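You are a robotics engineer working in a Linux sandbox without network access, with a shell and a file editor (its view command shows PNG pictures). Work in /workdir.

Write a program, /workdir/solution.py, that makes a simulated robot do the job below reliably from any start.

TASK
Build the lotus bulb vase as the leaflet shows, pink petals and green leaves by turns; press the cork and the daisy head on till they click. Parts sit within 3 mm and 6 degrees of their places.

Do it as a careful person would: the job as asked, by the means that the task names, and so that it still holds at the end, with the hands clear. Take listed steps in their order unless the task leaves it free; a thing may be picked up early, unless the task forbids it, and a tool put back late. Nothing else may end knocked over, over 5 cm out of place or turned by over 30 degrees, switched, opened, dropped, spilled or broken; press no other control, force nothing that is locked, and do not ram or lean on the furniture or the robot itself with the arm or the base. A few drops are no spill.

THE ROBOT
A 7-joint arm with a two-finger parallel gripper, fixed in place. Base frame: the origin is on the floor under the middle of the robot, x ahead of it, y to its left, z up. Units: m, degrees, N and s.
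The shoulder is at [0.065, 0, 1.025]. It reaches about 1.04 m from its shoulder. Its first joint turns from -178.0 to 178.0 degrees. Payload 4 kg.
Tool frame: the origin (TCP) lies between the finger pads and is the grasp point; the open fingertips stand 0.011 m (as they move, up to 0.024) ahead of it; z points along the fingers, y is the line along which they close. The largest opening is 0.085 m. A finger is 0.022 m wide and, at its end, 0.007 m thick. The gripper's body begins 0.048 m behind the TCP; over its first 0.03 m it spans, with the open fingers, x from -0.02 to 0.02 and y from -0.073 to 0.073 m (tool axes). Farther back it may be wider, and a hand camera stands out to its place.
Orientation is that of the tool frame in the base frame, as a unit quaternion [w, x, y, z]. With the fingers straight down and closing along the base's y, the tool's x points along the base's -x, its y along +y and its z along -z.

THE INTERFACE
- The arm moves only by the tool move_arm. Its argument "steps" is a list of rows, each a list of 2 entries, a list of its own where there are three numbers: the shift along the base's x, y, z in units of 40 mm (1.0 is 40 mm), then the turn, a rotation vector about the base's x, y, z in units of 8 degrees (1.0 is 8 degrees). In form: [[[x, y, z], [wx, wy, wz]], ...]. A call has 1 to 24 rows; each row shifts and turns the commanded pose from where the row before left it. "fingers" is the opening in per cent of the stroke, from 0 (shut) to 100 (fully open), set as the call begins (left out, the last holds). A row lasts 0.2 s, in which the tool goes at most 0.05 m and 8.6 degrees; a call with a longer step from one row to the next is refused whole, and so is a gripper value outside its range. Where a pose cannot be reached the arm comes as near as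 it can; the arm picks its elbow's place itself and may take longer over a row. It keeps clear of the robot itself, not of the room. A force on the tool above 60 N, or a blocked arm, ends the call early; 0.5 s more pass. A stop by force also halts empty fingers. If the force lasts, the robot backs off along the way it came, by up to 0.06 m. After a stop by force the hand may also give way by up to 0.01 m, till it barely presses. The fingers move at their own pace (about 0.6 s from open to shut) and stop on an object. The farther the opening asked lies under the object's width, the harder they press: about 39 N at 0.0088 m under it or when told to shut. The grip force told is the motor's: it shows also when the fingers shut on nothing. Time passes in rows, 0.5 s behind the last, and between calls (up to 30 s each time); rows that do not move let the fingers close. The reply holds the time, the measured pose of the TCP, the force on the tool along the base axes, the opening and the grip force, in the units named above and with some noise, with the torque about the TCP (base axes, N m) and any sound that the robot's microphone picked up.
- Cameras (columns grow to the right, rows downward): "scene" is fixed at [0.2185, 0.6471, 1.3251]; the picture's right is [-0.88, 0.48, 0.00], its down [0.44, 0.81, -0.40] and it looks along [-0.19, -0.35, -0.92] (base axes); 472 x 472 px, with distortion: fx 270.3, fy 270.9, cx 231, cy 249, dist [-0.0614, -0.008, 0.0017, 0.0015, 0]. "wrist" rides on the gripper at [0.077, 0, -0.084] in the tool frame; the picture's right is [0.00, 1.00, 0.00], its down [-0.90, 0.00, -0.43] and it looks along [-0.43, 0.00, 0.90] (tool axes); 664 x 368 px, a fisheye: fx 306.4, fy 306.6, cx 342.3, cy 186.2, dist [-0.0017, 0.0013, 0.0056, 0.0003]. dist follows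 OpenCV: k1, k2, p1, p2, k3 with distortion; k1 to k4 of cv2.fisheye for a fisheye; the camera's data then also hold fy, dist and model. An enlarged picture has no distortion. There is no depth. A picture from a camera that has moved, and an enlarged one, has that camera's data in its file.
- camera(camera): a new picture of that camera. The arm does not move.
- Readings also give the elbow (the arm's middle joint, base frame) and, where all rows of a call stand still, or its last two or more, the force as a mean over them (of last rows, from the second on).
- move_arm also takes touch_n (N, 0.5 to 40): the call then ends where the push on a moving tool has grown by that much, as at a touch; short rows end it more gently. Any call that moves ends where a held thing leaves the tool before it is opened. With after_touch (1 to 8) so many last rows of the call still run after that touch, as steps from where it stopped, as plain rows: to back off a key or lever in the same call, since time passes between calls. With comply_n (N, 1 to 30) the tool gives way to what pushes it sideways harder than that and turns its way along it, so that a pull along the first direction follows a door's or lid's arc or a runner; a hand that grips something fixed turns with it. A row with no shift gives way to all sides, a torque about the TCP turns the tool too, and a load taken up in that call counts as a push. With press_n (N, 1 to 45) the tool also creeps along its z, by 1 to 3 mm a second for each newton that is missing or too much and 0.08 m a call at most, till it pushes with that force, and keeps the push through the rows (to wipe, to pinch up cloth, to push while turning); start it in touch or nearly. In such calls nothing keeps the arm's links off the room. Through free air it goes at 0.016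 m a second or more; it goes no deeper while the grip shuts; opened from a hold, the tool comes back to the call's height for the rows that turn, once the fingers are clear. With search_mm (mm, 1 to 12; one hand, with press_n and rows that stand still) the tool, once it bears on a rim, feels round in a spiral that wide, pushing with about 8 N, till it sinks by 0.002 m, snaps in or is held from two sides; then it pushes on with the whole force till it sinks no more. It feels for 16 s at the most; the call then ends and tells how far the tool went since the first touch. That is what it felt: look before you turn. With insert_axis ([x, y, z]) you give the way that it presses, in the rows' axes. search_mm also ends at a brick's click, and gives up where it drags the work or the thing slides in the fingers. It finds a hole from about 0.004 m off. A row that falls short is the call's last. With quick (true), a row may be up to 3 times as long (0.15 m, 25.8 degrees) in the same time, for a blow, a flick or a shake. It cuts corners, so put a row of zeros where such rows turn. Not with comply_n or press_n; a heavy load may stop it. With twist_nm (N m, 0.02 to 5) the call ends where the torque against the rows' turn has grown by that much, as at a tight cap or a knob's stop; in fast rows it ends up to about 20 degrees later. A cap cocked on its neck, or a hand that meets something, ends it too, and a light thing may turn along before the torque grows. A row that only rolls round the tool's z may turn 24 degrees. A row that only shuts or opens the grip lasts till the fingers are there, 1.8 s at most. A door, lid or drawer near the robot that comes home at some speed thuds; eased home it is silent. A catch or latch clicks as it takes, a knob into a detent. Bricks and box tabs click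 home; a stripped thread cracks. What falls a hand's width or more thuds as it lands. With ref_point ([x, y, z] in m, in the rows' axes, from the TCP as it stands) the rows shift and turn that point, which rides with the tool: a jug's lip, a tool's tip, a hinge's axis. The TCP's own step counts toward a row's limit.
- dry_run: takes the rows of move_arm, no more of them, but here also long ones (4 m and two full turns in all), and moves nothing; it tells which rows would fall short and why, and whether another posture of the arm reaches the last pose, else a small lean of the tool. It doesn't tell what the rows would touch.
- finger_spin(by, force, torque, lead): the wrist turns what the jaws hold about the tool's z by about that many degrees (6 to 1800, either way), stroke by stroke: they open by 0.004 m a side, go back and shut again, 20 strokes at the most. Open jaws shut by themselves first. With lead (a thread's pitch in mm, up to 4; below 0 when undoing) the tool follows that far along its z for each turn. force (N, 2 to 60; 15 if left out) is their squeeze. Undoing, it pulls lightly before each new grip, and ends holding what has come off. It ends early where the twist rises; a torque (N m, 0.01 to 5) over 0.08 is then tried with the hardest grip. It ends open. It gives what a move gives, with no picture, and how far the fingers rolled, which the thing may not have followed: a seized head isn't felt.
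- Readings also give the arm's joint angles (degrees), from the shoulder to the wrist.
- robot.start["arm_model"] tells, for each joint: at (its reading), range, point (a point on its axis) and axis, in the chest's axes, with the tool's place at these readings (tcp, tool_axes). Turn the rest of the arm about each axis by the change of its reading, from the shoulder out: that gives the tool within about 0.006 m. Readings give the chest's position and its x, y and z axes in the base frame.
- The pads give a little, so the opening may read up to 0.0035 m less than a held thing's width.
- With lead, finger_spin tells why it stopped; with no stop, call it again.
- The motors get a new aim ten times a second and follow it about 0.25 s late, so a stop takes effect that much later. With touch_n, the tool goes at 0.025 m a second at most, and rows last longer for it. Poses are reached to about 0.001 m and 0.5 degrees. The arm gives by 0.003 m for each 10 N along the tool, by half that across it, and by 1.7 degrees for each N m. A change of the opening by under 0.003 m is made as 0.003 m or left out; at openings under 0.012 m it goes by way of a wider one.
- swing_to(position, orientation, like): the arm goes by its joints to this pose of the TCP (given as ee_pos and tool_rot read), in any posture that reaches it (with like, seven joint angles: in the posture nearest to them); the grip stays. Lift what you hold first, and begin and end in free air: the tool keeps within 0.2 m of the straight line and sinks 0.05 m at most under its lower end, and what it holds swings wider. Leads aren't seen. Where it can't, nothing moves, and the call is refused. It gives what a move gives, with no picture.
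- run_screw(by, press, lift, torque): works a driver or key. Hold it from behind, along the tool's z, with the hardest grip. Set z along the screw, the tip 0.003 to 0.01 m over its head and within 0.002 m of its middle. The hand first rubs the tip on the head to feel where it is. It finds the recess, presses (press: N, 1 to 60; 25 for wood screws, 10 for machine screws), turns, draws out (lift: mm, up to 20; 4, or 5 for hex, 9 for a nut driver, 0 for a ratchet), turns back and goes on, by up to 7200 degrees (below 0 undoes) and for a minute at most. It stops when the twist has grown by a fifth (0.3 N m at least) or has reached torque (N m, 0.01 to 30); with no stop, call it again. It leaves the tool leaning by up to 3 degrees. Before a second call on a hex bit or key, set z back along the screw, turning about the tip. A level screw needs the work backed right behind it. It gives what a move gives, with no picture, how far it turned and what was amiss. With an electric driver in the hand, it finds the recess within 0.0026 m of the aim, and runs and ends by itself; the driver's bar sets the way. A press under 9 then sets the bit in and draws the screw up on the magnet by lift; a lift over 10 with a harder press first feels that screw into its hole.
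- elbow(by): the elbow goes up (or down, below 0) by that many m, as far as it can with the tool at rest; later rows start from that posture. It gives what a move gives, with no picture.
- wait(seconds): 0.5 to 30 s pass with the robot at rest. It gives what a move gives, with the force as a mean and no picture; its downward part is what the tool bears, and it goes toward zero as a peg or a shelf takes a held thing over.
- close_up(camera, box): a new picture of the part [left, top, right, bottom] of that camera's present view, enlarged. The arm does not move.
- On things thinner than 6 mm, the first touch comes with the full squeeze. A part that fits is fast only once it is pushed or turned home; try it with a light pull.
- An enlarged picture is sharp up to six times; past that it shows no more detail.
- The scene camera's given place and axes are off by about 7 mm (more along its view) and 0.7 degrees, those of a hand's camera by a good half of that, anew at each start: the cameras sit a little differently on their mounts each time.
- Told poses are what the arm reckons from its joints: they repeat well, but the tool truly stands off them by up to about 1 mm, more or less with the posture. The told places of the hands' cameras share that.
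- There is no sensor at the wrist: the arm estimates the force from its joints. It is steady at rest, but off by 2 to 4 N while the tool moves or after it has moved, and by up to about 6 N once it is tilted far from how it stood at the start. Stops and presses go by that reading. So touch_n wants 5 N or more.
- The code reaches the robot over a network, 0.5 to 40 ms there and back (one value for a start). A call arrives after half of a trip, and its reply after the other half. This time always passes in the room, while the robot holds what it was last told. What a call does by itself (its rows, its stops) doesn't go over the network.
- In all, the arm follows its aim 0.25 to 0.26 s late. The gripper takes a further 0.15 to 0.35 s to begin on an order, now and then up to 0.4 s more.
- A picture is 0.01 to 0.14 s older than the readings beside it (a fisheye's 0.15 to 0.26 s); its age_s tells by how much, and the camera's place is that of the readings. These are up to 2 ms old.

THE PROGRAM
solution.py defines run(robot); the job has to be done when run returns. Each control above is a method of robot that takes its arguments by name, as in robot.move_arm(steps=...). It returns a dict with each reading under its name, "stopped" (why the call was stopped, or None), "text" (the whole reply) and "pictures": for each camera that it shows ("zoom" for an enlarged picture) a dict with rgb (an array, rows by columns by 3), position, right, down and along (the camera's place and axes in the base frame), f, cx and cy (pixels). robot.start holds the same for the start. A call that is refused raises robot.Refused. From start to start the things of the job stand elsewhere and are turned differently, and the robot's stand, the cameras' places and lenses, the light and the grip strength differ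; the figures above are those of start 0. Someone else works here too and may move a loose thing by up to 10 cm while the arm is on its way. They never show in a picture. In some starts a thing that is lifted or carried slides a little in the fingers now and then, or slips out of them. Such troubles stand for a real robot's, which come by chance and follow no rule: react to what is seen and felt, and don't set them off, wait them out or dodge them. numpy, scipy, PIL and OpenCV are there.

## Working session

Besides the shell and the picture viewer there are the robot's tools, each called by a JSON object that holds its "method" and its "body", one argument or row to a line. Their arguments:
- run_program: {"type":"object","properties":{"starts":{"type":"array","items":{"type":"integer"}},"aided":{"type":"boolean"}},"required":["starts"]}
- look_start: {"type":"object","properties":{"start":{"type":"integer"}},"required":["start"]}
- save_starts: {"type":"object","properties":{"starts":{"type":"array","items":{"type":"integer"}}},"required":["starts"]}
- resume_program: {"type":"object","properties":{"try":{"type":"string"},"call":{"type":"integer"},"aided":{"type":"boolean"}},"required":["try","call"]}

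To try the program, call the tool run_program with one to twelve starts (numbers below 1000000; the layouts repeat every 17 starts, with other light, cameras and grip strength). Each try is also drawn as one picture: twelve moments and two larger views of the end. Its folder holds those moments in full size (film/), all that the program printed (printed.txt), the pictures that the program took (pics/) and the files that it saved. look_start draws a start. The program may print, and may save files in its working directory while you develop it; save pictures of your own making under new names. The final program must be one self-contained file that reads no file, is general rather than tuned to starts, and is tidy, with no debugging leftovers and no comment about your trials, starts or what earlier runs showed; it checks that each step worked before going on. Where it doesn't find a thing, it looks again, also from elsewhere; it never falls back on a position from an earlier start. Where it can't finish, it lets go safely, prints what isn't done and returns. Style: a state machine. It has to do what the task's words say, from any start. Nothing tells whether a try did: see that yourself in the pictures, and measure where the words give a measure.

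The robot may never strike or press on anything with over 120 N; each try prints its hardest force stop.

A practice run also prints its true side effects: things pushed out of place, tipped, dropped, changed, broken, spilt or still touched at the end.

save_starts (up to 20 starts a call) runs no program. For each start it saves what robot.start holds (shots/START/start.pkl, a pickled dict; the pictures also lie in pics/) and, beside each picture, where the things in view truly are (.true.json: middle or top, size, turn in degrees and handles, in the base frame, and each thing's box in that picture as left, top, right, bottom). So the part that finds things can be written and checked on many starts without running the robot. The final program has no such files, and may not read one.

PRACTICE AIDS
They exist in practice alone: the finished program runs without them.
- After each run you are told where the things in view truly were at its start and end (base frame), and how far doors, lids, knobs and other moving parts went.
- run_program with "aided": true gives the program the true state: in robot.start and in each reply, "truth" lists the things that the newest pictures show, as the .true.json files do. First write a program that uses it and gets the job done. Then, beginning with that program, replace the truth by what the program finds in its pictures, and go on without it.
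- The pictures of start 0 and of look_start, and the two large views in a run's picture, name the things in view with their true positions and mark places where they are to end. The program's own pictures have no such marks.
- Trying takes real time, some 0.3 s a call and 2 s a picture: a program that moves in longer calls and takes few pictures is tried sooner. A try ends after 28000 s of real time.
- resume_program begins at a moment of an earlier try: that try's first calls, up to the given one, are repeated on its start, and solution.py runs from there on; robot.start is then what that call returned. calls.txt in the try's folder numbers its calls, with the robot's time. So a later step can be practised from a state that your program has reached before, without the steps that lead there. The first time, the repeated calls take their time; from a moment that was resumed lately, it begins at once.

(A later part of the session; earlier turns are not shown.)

```bash
cd /workdir; cat src/55_finder.py src/60_planner.py
```

```text
# ------------------------------------------------------------------------------------ finding

Sighting = namedtuple("Sighting", "merit pose")


def likeness(rgb, white, colour):
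    """From 0 to 1, how well each pixel lies in a colour's ranges."""
    red, green, blue = np.moveaxis(np.log((rgb + 6) / (white + 6)), -1, 0)
    margins = [np.minimum(value - low, high - value) / softness
               for value, (low, high), softness in zip((red - green, green - blue, green), colour, (0.04, 0.06, 0.2))]
    return np.clip(0.5 + np.min(margins, 0), 0, 1).astype(np.float32)


class Map:
    """Pictures laid out on a level plane, seen from above; rows run along the base's y."""

    def __init__(self, shots, middle, half, step):
        self.step = step
        offsets = np.arange(-half, half, step)
        self.points = middle + np.stack([*np.meshgrid(offsets, offsets), np.zeros((len(offsets),) * 2)], -1)
        weights, total = 1e-6, 0.0
        for shot in shots:
            pixels = shot.project(self.points)
            weight = shot.sample(pixels, shot.unhidden()) * (0.3 / length(self.points - shot.eye)) ** 6
            weights, total = weights + weight, total + weight[..., None] * shot.sample(pixels)
        self.seen = (weights > 2e-6).astype(np.float32)
        self.rgb = (total / weights[..., None]).astype(np.float32)

    def stencil(self, half):
        offsets = np.arange(-int(half / self.step), int(half / self.step) + 1) * self.step
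        return np.stack([*np.meshgrid(offsets, offsets), np.zeros((len(offsets),) * 2)], -1)

    @staticmethod
    def mean(image, weights):
        return cv2.filter2D(image, -1, (weights / np.abs(weights).sum()).astype(np.float32), borderType=cv2.BORDER_CONSTANT)

    def best_stamp(self, image, patches, yaws, allowed=1.0):
        """Where a set of rectangles (x0, x1, y0, y1, sign) matches an image best."""
        signed, best = (2 * image - 1) * self.seen, Sighting(-np.inf, None)
        stencil = self.stencil(np.abs(patches)[:, :4].max() * 1.45)
        for yaw in yaws:
            x, y, _ = np.moveaxis(stencil @ turn(UP, yaw), -1, 0)
            inside = [(x > x0) & (x < x1) & (y > y0) & (y < y1) for x0, x1, y0, y1, _ in patches]
            merit = allowed * self.mean(signed, sum(patch[4] * mask / mask.sum() for patch, mask in zip(patches, inside)))
            if merit.max() > best.merit:
                best = Sighting(merit.max(), yawed(yaw, self.points.reshape(-1, 3)[merit.argmax()]))
        return best


def spot_disc(shot, middle, half, heights):
    """The place that looks most like eight dark slots on an even face."""
    best = Sighting(0.0, None)
    for height in heights:
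        above = Map([shot], np.r_[middle[:2], height], half, 2 * MM)
        dark, stencil = darkness(above.rgb), above.stencil(Disc.RADIUS)
        off = np.abs(length(stencil) - Disc.SLOT_RADIUS)
        ring, face = np.exp(-0.5 * (off / (1.5 * MM)) ** 2), (off > 6 * MM) & (off < 20 * MM)
        wave = [above.mean(dark, ring * part(np.radians(8 * azimuth(stencil)))) for part in (np.cos, np.sin)]
        rough = np.sqrt(np.maximum(above.mean(dark ** 2, face) - above.mean(dark, face) ** 2, 0))
        merit = np.hypot(*wave) / (rough + 0.1) * (above.mean(above.seen, face) > 0.9)
        at = np.unravel_index(merit.argmax(), merit.shape)
        if merit[at] > best.merit:
            best = Sighting(merit[at], yawed(np.degrees(np.arctan2(wave[1][at], wave[0][at])) / 8, above.points[at]))
    return best


def spot_boards(shots, scene, white):
    above = Map(shots, origin(scene.disc.pose) + (Board.THICKNESS * MM - Disc.THICKNESS) * UP, 0.6, 4 * MM)
    wood, allowed = likeness(above.rgb, white, PALE_WOOD), 1.0
    patches = [(-0.12, 0.12, -0.12, 0.12, 4), (-0.15, -0.13, -0.12, 0.12, -1), (0.13, 0.15, -0.12, 0.12, -1),
               (-0.12, 0.12, -0.15, -0.13, -1), (-0.12, 0.12, 0.13, 0.15, -1)]
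    found = []
    for _ in scene.boards:
        rough = above.best_stamp(wood, patches, range(0, 90, 3), allowed).pose
        allowed = allowed * (length(above.points - origin(rough)) > 0.22)
        guesses = [shifted(rough @ yawed(yaw), -Board.THICKNESS * MM * UP) for yaw in range(0, 360, 90)]
        found.append([max((fit(board.shape, guess, shots, (8, 8, 0.1, 0.01, 0.01, 3), reaches=(12, 8, 4, 2, 1))[::-1]
                           for guess in guesses), key=first) for board in scene.boards])
    straight, crossed = (found[0][0], found[1][1]), (found[1][0], found[0][1])
    return [Sighting(*result) for result in max(straight, crossed, key=lambda pair: pair[0][0] + pair[1][0])]


def spot_leaflet(shots, scene, white, shoulder):
    """The leaflet stands behind the disc and faces the robot."""
    middle = origin(scene.disc.pose) - Disc.THICKNESS * UP
    above = Map(shots, middle, 0.6, 4 * MM)
    away, half = azimuth(middle - shoulder), Leaflet.WIDTH / 2
    patches = [(-half, half, 0, 0.03, 3), (-half, half, -0.02, 0, -3),
               (-half - 0.03, -half, -0.01, 0.015, -1), (half, half + 0.03, -0.01, 0.015, -1)]
    rough = above.best_stamp(likeness(above.rgb, white, WHITE), patches, away - 90 + np.arange(-45, 46, 2.5),
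                             (above.points - middle) @ heading(away) > 0)
    pose, support = fit(scene.leaflet.shape, rough.pose, shots, (10, 10, 0.1, 0.01, 0.01, 2), reaches=(12, 8, 4, 2, 1))
    return Sighting(rough.merit, pose)


class Sketch:
    """A shot reduced to what the search for parts needs: colours, and the directions of its edges."""
    PIXELS_PER_METRE = 2000

    def __init__(self, shot, scene, white, height=None):
        self.shot, self.scene = shot, scene
        self.scale = shot.scale(shot.at_height(shot.size / 2, height or scene.table + 0.025))
        self.shrink = min(1.0, self.PIXELS_PER_METRE / self.scale)
        self.rgb = cv2.resize(shot.image, None, fx=self.shrink, fy=self.shrink, interpolation=cv2.INTER_AREA)
        dx, dy = (cv2.Sobel(np.log(self.rgb + 25), -1, *order) / 8 for order in ((1, 0), (0, 1)))
        tensor = np.stack([(dx * dx - dy * dy).sum(2), (2 * dx * dy).sum(2), (dx * dx + dy * dy).sum(2)], -1)
        self.grain = cv2.GaussianBlur(tensor[..., :2] / (tensor[..., 2:] + 0.002), (0, 0), 1.3)
        self.colour = lru_cache(None)(lambda colour: likeness(self.rgb, white, colour))

    def read(self, image, pixels):
        return self.shot.sample((pixels + 0.5) * self.shrink - 0.5, image)

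    def seeds(self, shape):
        """Pixels round which the shape's first colour gathers, as a ring or as a patch."""
        inner, outer, share = shape.patch
        distance = length(np.moveaxis(np.mgrid[-75:76, -75:76], 0, -1)) / (self.shrink * self.scale * MM)
        colour = self.colour(shape.marks[0][0])
        gathered = Map.mean(colour, (distance >= inner) * (distance < outer) * (1 - 0.5 * (distance / outer) ** 2))
        if inner:
            gathered -= Map.mean(colour, distance < 0.5 * inner)
        spacing = int(2 * max(outer, 12) * MM * self.shrink * self.scale)
        peaks = np.argwhere((gathered == ndimage.maximum_filter(gathered, spacing)) & (gathered > share))
        peaks = peaks[np.argsort(-gathered[tuple(peaks.T)])][:10]
        return (peaks[:, ::-1] + 0.5) / self.shrink - 0.5

    def merits(self, shape, pose, floor, shifts=np.zeros((1, 2)), screen=None):
        """How well the shape's outline and colours match the picture, for each shift of it in pixels."""
        shot = self.shot
        eye = place(inverse(pose), shot.eye)
        points, tangents, _ = shape.outline(eye)
        points, tangents = place(pose, points), tangents @ pose[:3, :3].T
        some = np.nonzero(points[:, 2] > floor - MM)[0][::1 + len(points) // 80 * (len(shifts) > 1)]
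        pixels = shot.project(points[some])
        shown = shot.sample(pixels, shot.unhidden())
        if screen is not None:
            shown = shown * ~screen(points[some], shot.eye)
        tx, ty = unit(shot.project(points[some] + 1e-4 * tangents[some]) - pixels).T
        expected = np.stack([ty * ty - tx * tx, -2 * tx * ty], 1) * shown[:, None]
        edges = np.einsum("spk,pk->s", self.read(self.grain, pixels + shifts[:, None]), expected)
        colours = np.mean([self.read(self.colour(colour), shot.project(place(pose, marks)) + shifts[:, None]).mean(1)
                           for colour, marks in shape.marks_from(eye)], 0)
        return edges / max(shown.sum(), (0.85 if screen is None else 0.25) * len(shown), 1) + 0.3 * colours

    def posed(self, shape, rotation, pixel, floor, sunk):
        """The shape resting at this level, with the middle of its first marks behind a pixel."""
        balls = place_balls(frame(rotation), shape.balls)
        middle = rotation @ shape.marks[0][1].mean(0)
        height = floor - sunk * MM - (balls[:, 2] - balls[:, 3]).min() + middle[2]
        return frame(rotation, self.shot.at_height(pixel, height) - middle)

    def scan(self, shape, rest, pixel, yaws, reach):
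        """The best merit, yaw and pixel for one way of resting."""
        tilt, twist, sunk = rest
        floor = self.scene.table + (Board.HOLDER if sunk else Board.THICKNESS) * MM
        spread = np.arange(-reach, reach + 0.1, 1.2) * MM * self.scale
        shifts, results = np.stack(np.meshgrid(spread, spread), -1).reshape(-1, 2), []
        for yaw in yaws:
            pose = self.posed(shape, resting(yaw, tilt, twist), pixel, floor, sunk)
            merits = self.merits(shape.above(sunk), pose, floor, shifts)
            results.append((merits.max(), yaw, pixel + shifts[merits.argmax()], rest))
        return max(results, key=first)

    def recognise(self, shape, pixel, screen):
        """The resting pose near a seed that explains the picture best."""
        square = azimuth(self.scene.boards[0].pose[:3, 0]) + np.array([0, 180])
        scans = [self.scan(shape, rest, pixel, square if rest[2] else np.arange(0, 360, 12) if rest[0] % 180 else shape.spins, 12)
                 for rest in shape.rests]
        sightings = [Sighting(0.0, None)]
        for merit, yaw, at, rest in scans:
            if merit < max(max(scans, key=first)[0] - 0.2, 0.3):
                continue
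            _, yaw, at, (tilt, twist, sunk) = self.scan(shape, rest, at, [yaw] if rest[2] else yaw + np.arange(-9, 10, 3), 3.6)
            rotation = resting(yaw, tilt, twist)
            balls = place_balls(self.posed(shape, rotation, at, self.scene.table, 0), shape.balls)
            low = balls[balls[:, 2] - balls[:, 3] < self.scene.table + 4 * MM, :3]
            for floor in np.unique(self.scene.floor(low[:, None] + core(8, 0)).round(4)):
                if sunk and floor < self.scene.table + 16 * MM:
                    continue
                guess, lean = self.posed(shape, rotation, at, floor, sunk), 2.0 if sunk else 0.7
                about = level(guess) if sunk else frame(origin=place(guess, shape.marks[0][1].mean(0)))
                pose, _ = fit(shape.above(sunk), guess, [self.shot], (3, 3, 0.4, lean, lean, 8), about, screen, (3, 2, 1, 0.5))
                sightings.append(Sighting(self.merits(shape.above(sunk), pose, floor)[0], pose))
        return max(sightings, key=first)

    def sightings(self, part, near=None, within=0.03):
        """Things in the picture that look like this part and are not some other known thing."""
        shot, scene = self.shot, self.scene
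        screen, found = scene.screen(part), []
        for pixel in self.seeds(part.shape):
            ray = shot.ray(pixel)
            path = shot.eye + ray * np.linspace(0, (scene.table - shot.eye[2]) / min(ray[2], -0.2), 200)[:, None]
            if (near is None or length(path - near).min() < within) and not scene.claims(path, part):
                found.append(self.recognise(part.shape, pixel, screen))
        return [sighting for sighting in found if sighting.pose is not None]


# ----------------------------------------------------------------------------------- planner

class Berth(namedtuple("Berth", "base local entry spare seat")):
    """A place for a part: on which thing and where on it, how far the part slides in, how far short it may be
    let go, and which of its seats in the vase this is (None for a stopover on the way there)."""

    @property
    def pose(self):
        return self.base.pose @ self.local


Plan = namedtuple("Plan", "grip opening hand berth release")


class Planner:
    """Chooses grips, viewpoints and paths that the arm reaches and that keep clear of everything."""
    BACK_OFF, HEADROOM, LET_GO = 0.045, 0.16, 6 * MM

    def __init__(self, arm, camera, scene):
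        self.arm, self.camera, self.scene = arm, camera, scene
        self.failed = []

    def effort(self, hands, openings, skip=(), margin=8 * MM, least=0.6 * MM):
        """How awkward each hand pose is; infinite where it is out of reach or touches something."""
        ease = self.arm.ease(hands)
        corners = hand_dots(openings[0])[::3]
        usable = (ease > 0) & ((hands[:, 2, :3] @ corners.T).min(1) + hands[:, 2, 3] > self.scene.table)
        cost = np.full(len(hands), np.inf)
        if usable.any():
            gaps = np.min([self.scene.gaps(hands[usable], opening, skip) for opening in openings], 0)
            cost[usable] = (np.clip(1 - ease[usable] / 20, 0, 1) ** 2 + (np.clip(1 - gaps / margin, 0, 1) ** 2).sum(1) +
                            np.where(gaps.min(1) < least, np.inf, 0))
        for hand in self.failed:
            alike = (length(origin(hands) - origin(hand)) < 0.03) & ((hands[:, :3, :3] * hand[:3, :3]).sum((1, 2)) > 2.85)
            cost += alike
        return cost

    def holds(self, part, grips, pose, room):
        """For each grip of a part at this pose, opened by `room`: the least effort, and the hand's pose that has it."""
        turned = np.array([pose @ yawed(angle) for angle in part.shape.turns if angle % 15 == 0])
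        costs, poses = [], []
        for grip in grips:
            hands = turned @ grip.hand
            cost = self.effort(hands, (grip.width + room, grip.width), (part,))
            cost += np.where(self.arm.ease(hands @ frame(origin=-self.BACK_OFF * UP)) > 0, 0, np.inf)
            cost += np.abs(self.arm.posture(hands)[4] - self.arm.joints[6]) / 1000
            costs.append(cost.min())
            poses.append(hands[cost.argmin()])
        return np.array(costs), poses

    def plan(self, part, seats, stopovers, hold=None):
        """How to take a part to one of its seats, or to one of the `stopovers()` from which it can be taken there.

        `hold` is the grip in which it already is, if any.
        """
        grips = part.shape.grips + (hold,) * (hold is not None)
        own = np.array([np.inf if grip is hold else grip.cost for grip in grips])
        take, hands, room = np.where(np.isinf(own), 0, np.inf), [None] * len(grips), 0.0
        for room in (14 * MM, 7 * MM) * (hold is None):
            take, hands = self.holds(part, grips, part.pose, room)
            take += own
            if np.isfinite(take.min()):
                break
        berths = list(seats)
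        places = [self.holds(part, grips, along(berth.pose, berth.spare), self.LET_GO) for berth in berths]
        costs = np.array([cost for cost, _ in places]).reshape(-1, len(grips))
        if not seats or (take + costs).min() > (own + costs).min() + 4.5:
            berths += stopovers()
            places += [self.holds(part, grips, along(berth.pose, berth.spare), self.LET_GO) for berth in berths[len(seats):]]
            costs = np.array([cost for cost, _ in places])
        onward = np.array([np.inf if seats and berth.seat is None else 0.0 for berth in berths])
        for _ in range(2):
            finish = (costs + onward[:, None]).min(0)
            onward = np.minimum(onward, 1 + (costs + own + finish).min(1))
        total = take + costs + onward[:, None]
        if not np.isfinite(total.min()):
            raise Setback(f"there is no way to move the {part.name}")
        to, by = np.unravel_index(total.argmin(), total.shape)
        return Plan(grips[by], min(grips[by].width + room, STROKE), hands[by], berths[to], places[to][1][by])

    def resting_places(self, part):
        spot, middle = self.free_spot(part), frame(origin=-part.shape.balls[:, :3].mean(0))
        return [Berth(self.scene.ground, self.scene.dropped(part.shape, frame(resting(yaw, tilt, twist), spot) @ middle), 0, 0, None)
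                for tilt, twist, sunk in part.shape.rests if not sunk for yaw in range(0, 360, 30 if tilt % 180 else 360)]

    def free_spot(self, part):
        """The place on a board that has the most level room round it."""
        grid = np.array(list(product(np.arange(-0.1, 0.101, 0.01), np.arange(-0.11, 0.111, 0.01), [Board.THICKNESS * MM])))
        spots = np.concatenate([place(board.pose, grid) for board in self.scene.boards if board.pose is not None])
        room = np.zeros(len(spots))
        for radius in np.arange(0.005, 0.06, 0.005):
            floor = self.scene.floor(spots[:, None] + radius * heading(np.arange(0, 360, 15)))
            room[(np.abs(floor - spots[:, 2:]).max(1) < MM) & (room > radius - 0.006)] = radius
        others = np.concatenate([thing.balls() for thing in self.scene.known([part])])
        apart = (length(spots[:, None, :2] - others[:, :2]) - others[:, 3]).min(1)
        reach = length((spots - self.arm.shoulder)[:, :2])
        return spots[np.argmax(3 * np.minimum(room, apart) + np.minimum(apart, 0.1) - 0.2 * np.abs(reach - 0.52))]

    def viewpoint(self, point, distance, slant, avoid=(), skip=()):
        """A hand pose that shows a point from about `slant` degrees off the vertical, and not from where `avoid` are."""
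        sight = self.camera.mount[:3, :3] @ turn([1, 0, 0], 12) @ UP
        backs = [UP] + [tipped(towards, lean) for towards in range(0, 360, 45) for lean in (12, 24, 36)]
        rotations = [hand_turn(yaw, back) for yaw in range(0, 360, 30) for back in backs]
        hands = np.array([frame(r, point - r @ (origin(self.camera.mount) + distance * sight)) for r in rotations])
        eyes = origin(hands @ self.camera.mount)
        cost = self.effort(hands, (STROKE,), margin=0.02, least=0.012) + ((between(eyes - point, UP) - slant) / 15) ** 2
        cost += np.abs(self.arm.posture(hands)[4] - self.arm.joints[6]) / 200 + between(-axis_of(hands), UP) / 60
        for eye in avoid:
            cost += 3 * np.clip(1 - between(eyes - point, eye - point) / (1.5 * slant + 10), 0, 1)
        screen = self.scene.screen(*skip)
        for index in np.argsort(cost)[:40]:
            if np.isfinite(cost[index]) and not screen(point[None], eyes[index])[0]:
                return hands[index]
        raise Setback("there is no place to look from")

    def sweep(self, start, end):
        """Closely spaced hand poses on an arc round the shoulder, with the last joint staying in its range."""
        ends = [origin(pose) - self.arm.shoulder for pose in (start, end)]
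        bearings = azimuth(ends[0]) + np.array([0, wrap(azimuth(ends[1]) - azimuth(ends[0]))])
        rolls = [self.arm.posture(pose)[4] for pose in (start, end)]
        yaws = [bearing + roll + wrap(hand_yaw(pose) - bearing - roll) for pose, bearing, roll in zip((start, end), bearings, rolls)]
        count = int(max(gap(start, end)[0] / 0.011, (abs(yaws[1] - yaws[0]) + between(axis_of(start), axis_of(end))) / 2.2)) + 2
        table = np.array([[length(e[:2]), e[2], bearing, yaw, *-axis_of(pose)]
                          for e, bearing, yaw, pose in zip(ends, bearings, yaws, (start, end))])
        return [frame(hand_turn(row[3], unit(row[4:])), self.arm.shoulder + row[0] * heading(row[2]) + row[1] * UP)
                for row in np.linspace(*table, count)]

    def route(self, start, goal, skip, load):
        """A clear way up, across and down, as a list of legs; a load is kept low and an empty hand high."""
        ends = np.array([start, goal])
        needed = np.minimum(self.scene.gaps(ends, self.arm.opening, skip, load).min(0) - 0.7 * MM, 0.012)
        lowest = self.scene.table + (0 if len(load) or gap(start, goal)[0] < 0.04 else self.HEADROOM)
        for rise, pull in product(np.arange(0, 0.3, 0.025), (0, 0.7)):
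            height = max(origin(ends)[:, 2].min(), lowest) + rise
            tops = [shifted(pose, max(height - pose[2, 3], 0) * (UP - pull * unit((origin(pose) - self.arm.shoulder) * [1, 1, 0])))
                    for pose in ends]
            legs = [self.sweep(a, b) for a, b in ((start, tops[0]), tops, (tops[1], goal))]
            poses = np.concatenate(legs)
            if (self.arm.ease(poses).min() > min(self.arm.ease(ends).min(), 0) - 3 and
                    (self.scene.gaps(poses, self.arm.opening, skip, load) > needed).all()):
                return legs
        return None

    def travel(self, goal, skip=(), load=np.zeros((0, 4))):
        """Takes the hand to a pose through free air, if need be by way of a high, upright one."""
        arm = self.arm
        legs = self.route(arm.aim, goal, skip, load)
        if legs is None:
            bearing = azimuth(origin(arm.aim) + origin(goal) - 2 * arm.shoulder)
            home = frame(hand_turn(bearing), (arm.shoulder + 0.5 * heading(bearing)) * [1, 1, 0] + (self.scene.table + 0.3) * UP)
            halves = self.route(arm.aim, home, skip, load), self.route(home, goal, skip, load)
            legs = halves[0] + halves[1] if all(halves) else None
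        arrived = legs is not None and arm.follow([pose for leg in legs for pose in leg[::-3][::-1] if gap(leg[0], pose) > (1e-6, 0.0)] + [goal])
        if arrived:
            arm.raise_elbow()
            if gap(arm.pose, goal)[0] > 3 * MM or gap(arm.pose, goal)[1] > 2:
                arm.follow([goal], step=0.01)
        if not arrived or gap(arm.pose, goal)[0] > 4 * MM or gap(arm.pose, goal)[1] > 3:
            self.failed.append(goal)
            raise Setback(f"the hand did not get where it should ({arm.stopped or 'no way there'})")
```

```bash
cd /workdir; cat src/65_lookout.py src/70_job.py
```

```text
# ----------------------------------------------------------------------------------- lookout

class Match(namedtuple("Match", "merit support pose")):
    """A fitted pose, how well colours and edges agree with it roughly, and the share of its outline that is met exactly."""

    @property
    def score(self):
        return self.merit + 0.5 * self.support


class Lookout:
    """Takes the camera about to find things, and keeps the scene up to date."""
    SURE, LIKELY = 0.72, 0.55

    def __init__(self, planner):
        self.planner, self.arm, self.camera, self.scene = planner, planner.arm, planner.camera, planner.scene
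        self.white = None

    def overview(self, bearing):
        spot = self.arm.shoulder + 0.47 * heading(bearing) + 0.095 * UP
        self.planner.travel(frame(hand_turn(bearing, tipped(bearing + 180, 30)), spot))
        self.arm.rest()
        return self.camera.wide()

    def view(self, point, radius, distance, slant, avoid=(), skip=()):
        self.planner.travel(self.planner.viewpoint(point, distance, slant, avoid, skip))
        self.arm.rest()
        return self.camera.zoom(point, radius)

    def find_disc(self):
        """Sweeps the table until the disc shows; returns the overview that has it."""
        heights = self.arm.shoulder[2] - np.arange(0.16, 0.34, 0.015)
        for bearing in (45, 15, 75, -15, 105):
            wide = self.overview(bearing)
            rough = spot_disc(wide, self.arm.shoulder + 0.58 * heading(bearing), 0.32, heights)
            if rough.pose is None:
                continue
            close = self.camera.zoom(origin(rough.pose), 0.11)
            merit, pose = spot_disc(close, origin(rough.pose), 0.13, rough.pose[2, 3] + np.arange(-0.03, 0.031, 0.006))
            if merit > 1.3:
                self.set_disc(fit(Disc(), pose, [close], (5, 5, 8, 0.01, 0.01, 3), reaches=(5, 3, 1.5, 1))[0])
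                self.white = np.median(close.sample(close.project(place(pose, circle(35 * MM, 0, 5 * MM)[0]))), 0)
                return wide
        raise Setback("the disc is nowhere to be seen")

    def set_disc(self, pose):
        self.scene.disc.pose, self.scene.table = pose, pose[2, 3] - Disc.THICKNESS

    def find_fixtures(self, overviews):
        scene = self.scene
        scene.leaflet.pose = spot_leaflet(overviews, scene, self.white, self.arm.shoulder).pose
        for board, sighting in zip(scene.boards, spot_boards(overviews, scene, self.white)):
            board.pose = sighting.pose

    def calibrate(self):
        """Looks at the disc from all round, which tells where the camera sits and where the disc is.

        The farthest slot becomes the first, a petal's, since the hand has more room to lean with a petal.
        """
        disc, shots, sightings = self.scene.disc, [], []
        for _ in range(5):
            shot = self.view(origin(disc.pose), 0.09, 0.25, 33, [shot.eye for shot in shots], (disc,))
            merit, rough = spot_disc(shot, origin(disc.pose), 0.11, disc.pose[2, 3] + np.arange(-0.012, 0.013, 0.006))
            if merit < 1.3:
                raise Setback("the disc is not where it was")
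            rough = rough @ yawed(45 * round(wrap(azimuth(disc.pose[:3, 0]) - azimuth(rough[:3, 0])) / 45))
            shots.append(shot)
            sightings.append(fit(disc.shape, rough, [shot], (5, 5, 6, 3, 3, 3), reaches=(4, 3, 1.5, 0.5, 0.3))[0])
        pose = self.camera.calibrate(shots, sightings)
        away = wrap(azimuth(origin(pose) - self.arm.shoulder) - azimuth(pose[:3, 0]))
        self.set_disc(pose @ yawed(45 * round(away / 45)))

    def survey(self):
        scene = self.scene
        overviews = [self.find_disc()]
        bearing = azimuth(origin(scene.disc.pose) - self.arm.shoulder)
        overviews += [self.overview(bearing + aside) for aside in (22, -25)]
        self.find_fixtures(overviews)
        self.calibrate()
        self.find_fixtures(overviews)
        sticks, trimmings = (board.pose for board in scene.boards)
        shots = [self.view(place(sticks, 0.03 * UP), 0.15, 0.36, 25)]
        shots.append(self.view(place(sticks, 0.03 * UP), 0.15, 0.36, 25, [shots[0].eye]))
        shots += [self.view(place(trimmings, [x, y, 0.01]), 0.15, 0.36, 15)
                  for x, y in ((-0.08, -0.08), (0.08, -0.08), (0.08, 0.14), (-0.08, 0.14))]
        self.enter(shots)

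    def enter(self, shots):
        """Gives the parts that have no place the best sightings in these pictures."""
        scene = self.scene
        sketches = [Sketch(shot, scene, self.white) for shot in shots]
        for large in (True, False):
            missing = {part.shape: part for part in scene.parts if part.pose is None and (part.shape is BULB) == large}
            found = [(merit, shape, pose) for shape, part in missing.items() for sketch in sketches
                     for merit, pose in sketch.sightings(part) if merit > self.SURE]
            for _, shape, pose in sorted(found, key=first, reverse=True):
                taken = any(length(shape.middle(pose) - other.shape.middle(other.pose)) < 0.012
                            for other in scene.parts if other.pose is not None)
                unplaced = [part for part in scene.parts if part.shape is shape and part.pose is None]
                if unplaced and not taken:
                    unplaced[0].pose = pose

    def search(self, part, around):
        """Looks for a part from two sides, first round a point and then ever farther over the table."""
        scene = self.scene
        middle = np.r_[around[:2], scene.table + 0.015]
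        grid = middle + 0.16 * np.array(list(product(range(-4, 5), range(-4, 5), [0])))
        reach = length((grid - self.arm.shoulder)[:, :2])
        usable = (reach > 0.3) & (reach < 0.92) & (length(grid - origin(scene.disc.pose)) < 0.55)
        for spot in sorted(grid[usable], key=lambda spot: length(spot - middle)) or [middle]:
            eyes = []
            for slant in (15, 30):
                try:
                    shot = self.view(spot, 0.14, 0.34, slant, eyes)
                except Setback:
                    break
                eyes.append(shot.eye)
                self.enter([shot])
                if part.pose is not None:
                    return
        raise Setback(f"the {part.name} is nowhere to be seen")

    def confirm(self, part):
        """Measures a loose part anew from close by; False, and its place forgotten, if it is not there."""
        middle = part.shape.middle(part.pose)
        self.arm.rest()
        shot = self.camera.zoom(middle, part.shape.extent() + 0.015)
        best = self.match(part, shot, [part.pose], (2, 2, 0.4, 1, 1, 3), frame(origin=middle))
        if best.merit < self.SURE or best.support < 0.7:
            best = max([Sighting(best.merit + 0.05, best.pose)] + Sketch(shot, self.scene, self.white).sightings(part, middle), key=first)
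        part.pose = best.pose if best.merit > self.LIKELY else None
        return part.pose is not None

    def measure(self, part, guesses, slack, about=None):
        """Fits a part from where the hand is."""
        shot = self.camera.zoom(part.shape.middle(guesses[0]), part.shape.extent() + 0.008)
        return self.match(part, shot, guesses, slack, about)

    def measure_held(self, part, held):
        """How a part sits in the fingers: as it was taken unless the pictures show that it slid or turned."""
        arm, start = self.arm, self.arm.aim
        box = self.camera.box(part.shape.middle(arm.pose @ held), part.shape.extent() + 0.008)
        arm.follow([shifted(start, 5 * MM * (start[:3, 1] - axis_of(start)) + 5 * MM * UP)], step=4 * MM)
        echo = self.camera.enlarge(box)
        arm.follow([start], step=4 * MM)
        shot = self.camera.enlarge(box)
        shot.echoes.append(echo.image)
        best = self.match(part, shot, [arm.pose @ held], (2, 0.4, 0.15, 1, 3, 3), arm.pose)
        if best.merit < self.SURE or best.support < 0.75:
            pivot = frame(origin=(fingertip(arm.opening) - 8 * MM) * UP)
            slides = [pivot @ frame(turn([0, 1, 0], angle), [x * MM, 0, z * MM]) @ inverse(pivot) for angle in (0, -7, 7, -15, 15)
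                      for x, z in ((0, 0), (0, 4), (0, -4), (4, 0), (-4, 0), (0, 8))]
            slid = self.match(part, shot, [arm.pose @ slide @ held for slide in slides], (3, 0.4, 3, 1, 6, 4), arm.pose)
            best = slid if slid.score > best.score + 0.1 else best
        return best

    def match(self, part, shot, guesses, slack, about=None):
        """Fits a part to a picture, trying one guess after another until it shows well."""
        sketch = Sketch(shot, self.scene, self.white, part.shape.middle(guesses[0])[2])
        screen, best = self.scene.screen(part), Match(0.0, 0.0, guesses[0])
        for guess in guesses:
            shape = self.scene.showing(part.shape, guess)
            pose, support = fit(shape, guess, [shot], slack, about, screen, (3, 2, 1, 0.5, 0.3))
            match = Match(sketch.merits(shape, pose, self.scene.table, screen=screen)[0], support, pose)
            if match.score > best.score + 0.04:
                best = match
            if best.merit > self.SURE and best.support > 0.8:
                break
        return best


# --------------------------------------------------------------------------------------- job

# What a part is fitted to, its seats in that thing's frame, how far it slides in, how far short of the seat
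# it may be let go, whether it clicks, and how far aside it is held so that the camera sees past it.
Fitting = namedtuple("Fitting", "base seats entry spare clicks aside")

FITTINGS = {
    "large ring": Fitting("disc", [frame(origin=4 * MM * UP)], 8 * MM, 0.5 * MM, False, 0.0),
    "bulb": Fitting("disc", [frame(origin=-2 * MM * UP)], 10 * MM, 0.0, False, 0.0),
    "small ring": Fitting("bulb", [frame(origin=79.5 * MM * UP)], 34 * MM, 0.7 * MM, False, 0.0),
    "cork": Fitting("bulb", [frame(origin=100 * MM * UP)], 10 * MM, MM, True, 0.015),
    "petal": Fitting("disc", [Disc.seat(slot) for slot in (0, 2, 4, 6)], Disc.SLOT_DEPTH, 0.0, False, 0.0),
    "leaf": Fitting("disc", [Disc.seat(slot) for slot in (1, 3, 5, 7)], Disc.SLOT_DEPTH, 0.0, False, 0.0),
    "stem": Fitting("cork", [frame(origin=4 * MM * UP)], 18 * MM, 0.0, False, 0.0),
    "daisy": Fitting("stem", [frame(origin=70 * MM * UP)], 8 * MM, MM, True, 0.03),
}


class Job:
    """The state machine.  Each state is a method that returns the next state, or None at the end."""
    HOVER, SQUEEZE, PATIENCE = 14 * MM, 9 * MM, 8
    OFFSETS = np.array(list(product(np.linspace(-3, 3, 21), repeat=2))) * MM

    def __init__(self, robot):
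        self.arm, self.scene = Arm(robot), Scene()
        self.camera = Camera(self.arm)
        self.planner = Planner(self.arm, self.camera, self.scene)
        self.lookout = Lookout(self.planner)
        self.seated, self.setbacks = {}, Counter()
        self.part = self.plan = self.held = None

    # ---- what is where

    @property
    def fitting(self):
        return FITTINGS[self.part.name]

    def named(self, name):
        return next(thing for thing in [self.scene.disc] + self.scene.parts if thing.name == name)

    def free_seats(self, name):
        fitting = FITTINGS[name]
        taken = [berth.seat for part, berth in self.seated.items() if part.name == name]
        return [Berth(self.named(fitting.base), local, fitting.entry, fitting.spare, seat)
                for seat, local in enumerate(fitting.seats) if seat not in taken]

    def stopovers(self):
        return self.planner.resting_places(self.part)

    def move_along(self, thing, pose):
        """Gives a thing a new pose, and with it everything that is fitted to it."""
        for part, berth in self.seated.items():
            if berth.base is thing:
                self.move_along(part, pose @ inverse(thing.pose) @ part.pose)
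        thing.pose = pose

    def sight(self, base):
        """Measures a thing of the vase, and before it those that it stands on, from where the hand is."""
        scene = self.scene
        if base is scene.ground:
            return
        if base is scene.disc:
            slots = [2 * berth.seat + odd for odd, name in enumerate(("petal", "leaf")) for berth in self.free_seats(name)]
            if not slots:
                return
            shot = self.camera.zoom(origin(base.pose), 0.07)
            if len(shot.outline(Disc(slots), base.pose, scene.screen(base))[0]) < 15:
                return
            pose, support = fit(Disc(slots), base.pose, [shot], (2, 2, 0.3, 0.1, 0.1, 1), screen=scene.screen(base),
                                reaches=(3, 2, 1, 0.5, 0.3))
            if support < 0.5:
                raise Setback("the disc is not where it was")
        else:
            self.sight(self.seated[base].base)
            if base.shape is STEM:
                merit, _, pose = self.lookout.measure(base, [base.pose] + self.likely_poses(base), (0.3, 0.3, 0.3, 2, 2, 0.1))
            else:
                merit, _, pose = self.lookout.measure(base, [base.pose], (0.5, 0.5, 0.5, 0.3, 0.3, 0.1))
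            if merit < 0.4:
                raise Setback(f"the {base.name} is not where it was")
        self.move_along(base, pose)

    def likely_poses(self, part, berth=None):
        """The ways in which a part may sit in its seat: sticks and the stem have play, and lean."""
        goal = part.shape.twin((berth or self.seated[part]).pose, part.pose)
        if isinstance(part.shape, Stick):
            return [goal @ frame(turn([1, 0, 0], lean)) for lean in (-4, 4, 0)]
        return [goal] + [goal @ frame(turn(heading(way), 2.5)) for way in range(0, 360, 60) if part.shape is STEM]

    def target(self):
        return self.part.shape.twin(self.plan.berth.pose, self.plan.release @ self.held)

    def hand_for(self, short, aside=(0, 0)):
        """The hand's pose that holds the part this far short of its berth."""
        way = axis_of(self.target()) if self.plan.berth.entry else UP
        return shifted(self.target() @ frame(origin=[*aside, 0]), short * way) @ inverse(self.held)

    def offset(self):
        """Where the held part is, seen from its berth."""
        return origin(inverse(self.target()) @ self.arm.pose @ self.held)

    def holding(self):
        return self.held is not None and self.arm.opening > self.plan.grip.width - self.SQUEEZE + 2.5 * MM

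    def hold_on(self):
        if not self.holding():
            raise Setback(f"the {self.part.name} slipped out")

    # ---- states

    def survey(self):
        self.scene.table = self.arm.pose[2, 3] - 0.2
        self.arm.raise_elbow()
        self.lookout.survey()
        return self.choose

    def choose(self):
        waiting = [part for part in self.scene.parts if part not in self.seated]
        if not waiting:
            return self.leave
        alike = [part for part in waiting if part.name == waiting[0].name]
        self.part = min(alike, key=lambda part: (part.pose is None, self.setbacks[part]))
        return self.approach if self.part.pose is not None else self.locate

    def locate(self):
        self.lookout.search(self.part, origin(self.scene.disc.pose) if self.part.last is None else self.part.last)
        return self.approach

    def approach(self):
        part, planner = self.part, self.planner
        for _ in range(4):
            plan = planner.plan(part, self.free_seats(part.name), self.stopovers)
            self.arm.grip(plan.opening)
            planner.travel(along(plan.hand, -planner.BACK_OFF))
            part.last = part.shape.middle(part.pose)
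            if not self.lookout.confirm(part):
                raise Setback(f"the {part.name} is not where it was")
            hand = part.shape.twin(part.pose, plan.hand @ inverse(plan.grip.hand)) @ plan.grip.hand
            distance, angle = gap(hand, plan.hand)
            if distance < 8 * MM and angle < 10 and np.isfinite(planner.effort(hand[None], (plan.opening,), (part,), least=-MM)[0]):
                self.plan = plan._replace(hand=hand)
                return self.grasp
        raise Setback(f"the {part.name} looks different each time")

    def grasp(self):
        arm, part, hand = self.arm, self.part, self.plan.hand
        arm.follow([along(hand, -0.035), along(hand, -0.022)], step=0.01)
        arm.follow([along(hand, -3 * MM)], step=4 * MM, touch_n=7)
        if not arm.stopped:
            arm.settle(along(hand, -3 * MM), -axis_of(hand), 0.5 * MM)
            arm.follow([hand], step=1.5 * MM, touch_n=7)
        if gap(arm.pose, hand)[0] > 2 * MM:
            raise Setback(f"the fingers met something on the way to the {part.name}")
        arm.grip(self.plan.grip.width - self.SQUEEZE)
        if abs(arm.opening - self.plan.grip.width + MM) > 4 * MM:
            raise Setback(f"the fingers missed the {part.name}")
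        held = inverse(arm.pose) @ part.pose
        self.held = shifted(held, [0, -place(held, origin(self.plan.grip.hand) * UP)[1], 0])
        way = axis_of(part.pose) if tilt_of(part.pose) < 30 else UP
        if not arm.follow([shifted(arm.aim, 0.022 * way)], step=4 * MM):
            raise Setback(f"the {part.name} did not come along")
        return self.carry

    def carry(self):
        arm, part, berth = self.arm, self.part, self.plan.berth
        self.hold_on()
        hover = self.hand_for(berth.entry + self.HOVER)
        aside = shifted(hover, -self.fitting.aside * unit(hover[:3, 0] * [1, 1, 0]))
        self.planner.travel(aside, (part,), place_balls(self.held, part.shape.balls))
        merit, _, pose = self.lookout.measure_held(part, self.held)
        self.hold_on()
        if merit < 0.4:
            raise Setback(f"the {part.name} does not show in the fingers")
        part.pose, self.held = pose, inverse(arm.pose) @ pose
        self.sight(berth.base)
        return self.insert if berth.entry else self.set_down

    def set_down(self):
        self.arm.follow([self.hand_for(6 * MM)], step=5 * MM)
        self.arm.follow([self.hand_for(-MM)], step=1.5 * MM, touch_n=5)
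        return self.release

    def insert(self):
        """Lowers the part into its berth; where it meets the rim, tries the likeliest spot that is left."""
        arm, berth, back = self.arm, self.plan.berth, axis_of(self.target())
        spread = np.array([0.5 if isinstance(self.part.shape, Stick) else 1.0, 1.0]) * MM
        chances = np.exp(-0.5 * length(self.OFFSETS / spread) ** 2)
        arm.clicked = False
        arm.follow([self.hand_for(berth.entry + 7 * MM)], step=5 * MM)
        for _ in range(7):
            aside = self.OFFSETS[chances.argmax()]
            above = self.hand_for(berth.entry + 2 * MM, aside)
            arm.follow([shifted(above, 3.9 * MM * back), above], step=1.5 * MM)
            arm.settle(above, back, 0.25 * MM, origin(self.held))
            for force in (5, 6, 8):
                arm.follow([self.hand_for(berth.spare - 2.5 * MM, aside)], step=MM, touch_n=force)
                self.hold_on()
                if not berth.spare + MM < self.offset()[2] < berth.entry - 3.5 * MM:
                    break
            if self.offset()[2] < berth.spare + 2.5 * MM:
                return self.release
            chances *= 1 - 0.9 * np.exp(-length((self.OFFSETS - self.offset()[:2]) * spread / (0.65 * MM ** 2)) ** 2)
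            arm.follow([shifted(arm.aim, (berth.entry + 4 * MM - self.offset()[2]) * back)], step=2 * MM)
        raise Setback(f"the {self.part.name} does not go in")

    def release(self):
        arm, part = self.arm, self.part
        part.pose, self.held = arm.pose @ self.held, None
        arm.grip(self.plan.grip.width + self.planner.LET_GO)
        arm.follow([along(arm.aim, -0.01)], step=4 * MM)
        arm.follow([along(arm.aim, 0.01 - self.planner.BACK_OFF)], step=0.012)
        return self.check if self.plan.berth.seat is not None else self.approach

    def check(self):
        part, berth = self.part, self.plan.berth
        self.arm.grip(self.plan.grip.width + 0.02)
        self.sight(berth.base)
        guesses = [along(pose, back * MM) for back in (0, 3, 6, 10) for pose in self.likely_poses(part, berth)]
        merit, _, pose = self.lookout.measure(part, guesses, (0.7, 0.7, 1.5, 2, 2, 3))
        part.pose = pose
        self.seated[part] = berth
        return self.press if self.fitting.clicks and not self.arm.clicked else self.choose

    def press(self):
        arm, part = self.arm, self.part
        axis = axis_of(part.pose)
        top = origin(part.pose) + axis * part.shape.profile[-1, 1]
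        hands = np.array([hand_at(hand_turn(yaw), top, fingertip(0) + 3 * MM) for yaw in range(0, 360, 15)])
        costs = self.planner.effort(hands, (0,)) + np.abs(arm.posture(hands)[4] - arm.joints[6]) / 1000
        hand = hands[costs.argmin()]
        arm.grip(0)
        self.planner.travel(along(hand, -0.012))
        arm.follow([hand], step=4 * MM)
        arm.settle(hand, UP, 0.3 * MM, fingertip(0) * UP)
        arm.push(-UP, 53, 14 * MM)
        arm.follow([along(hand, -self.planner.BACK_OFF)], step=0.01)
        if not arm.clicked:
            raise Setback(f"the {part.name} did not click")
        return self.check

    def leave(self):
        self.lookout.overview(azimuth(origin(self.scene.disc.pose) - self.arm.shoulder))

    def recover(self, setback):
        self.setbacks[self.part] += 1
        if self.setbacks[self.part] > 3 or self.part is None:
            return None
        arm, part = self.arm, self.part
        if self.holding():
            arm.follow([shifted(arm.aim, 0.02 * axis_of(arm.pose @ self.held))], step=4 * MM)
            return self.carry
        if part not in self.seated:
            part.last, part.pose = origin(arm.pose) if self.held is not None else part.last, None
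        self.held = None
        arm.grip(max(arm.opening, 0.03))
        arm.follow([along(arm.aim, -0.03)], step=0.01)
        return self.choose


def run(robot):
    job = Job(robot)
    state = job.survey
    while state is not None:
        try:
            state = state()
        except (Setback, robot.Refused) as setback:
            state = job.recover(setback)
```

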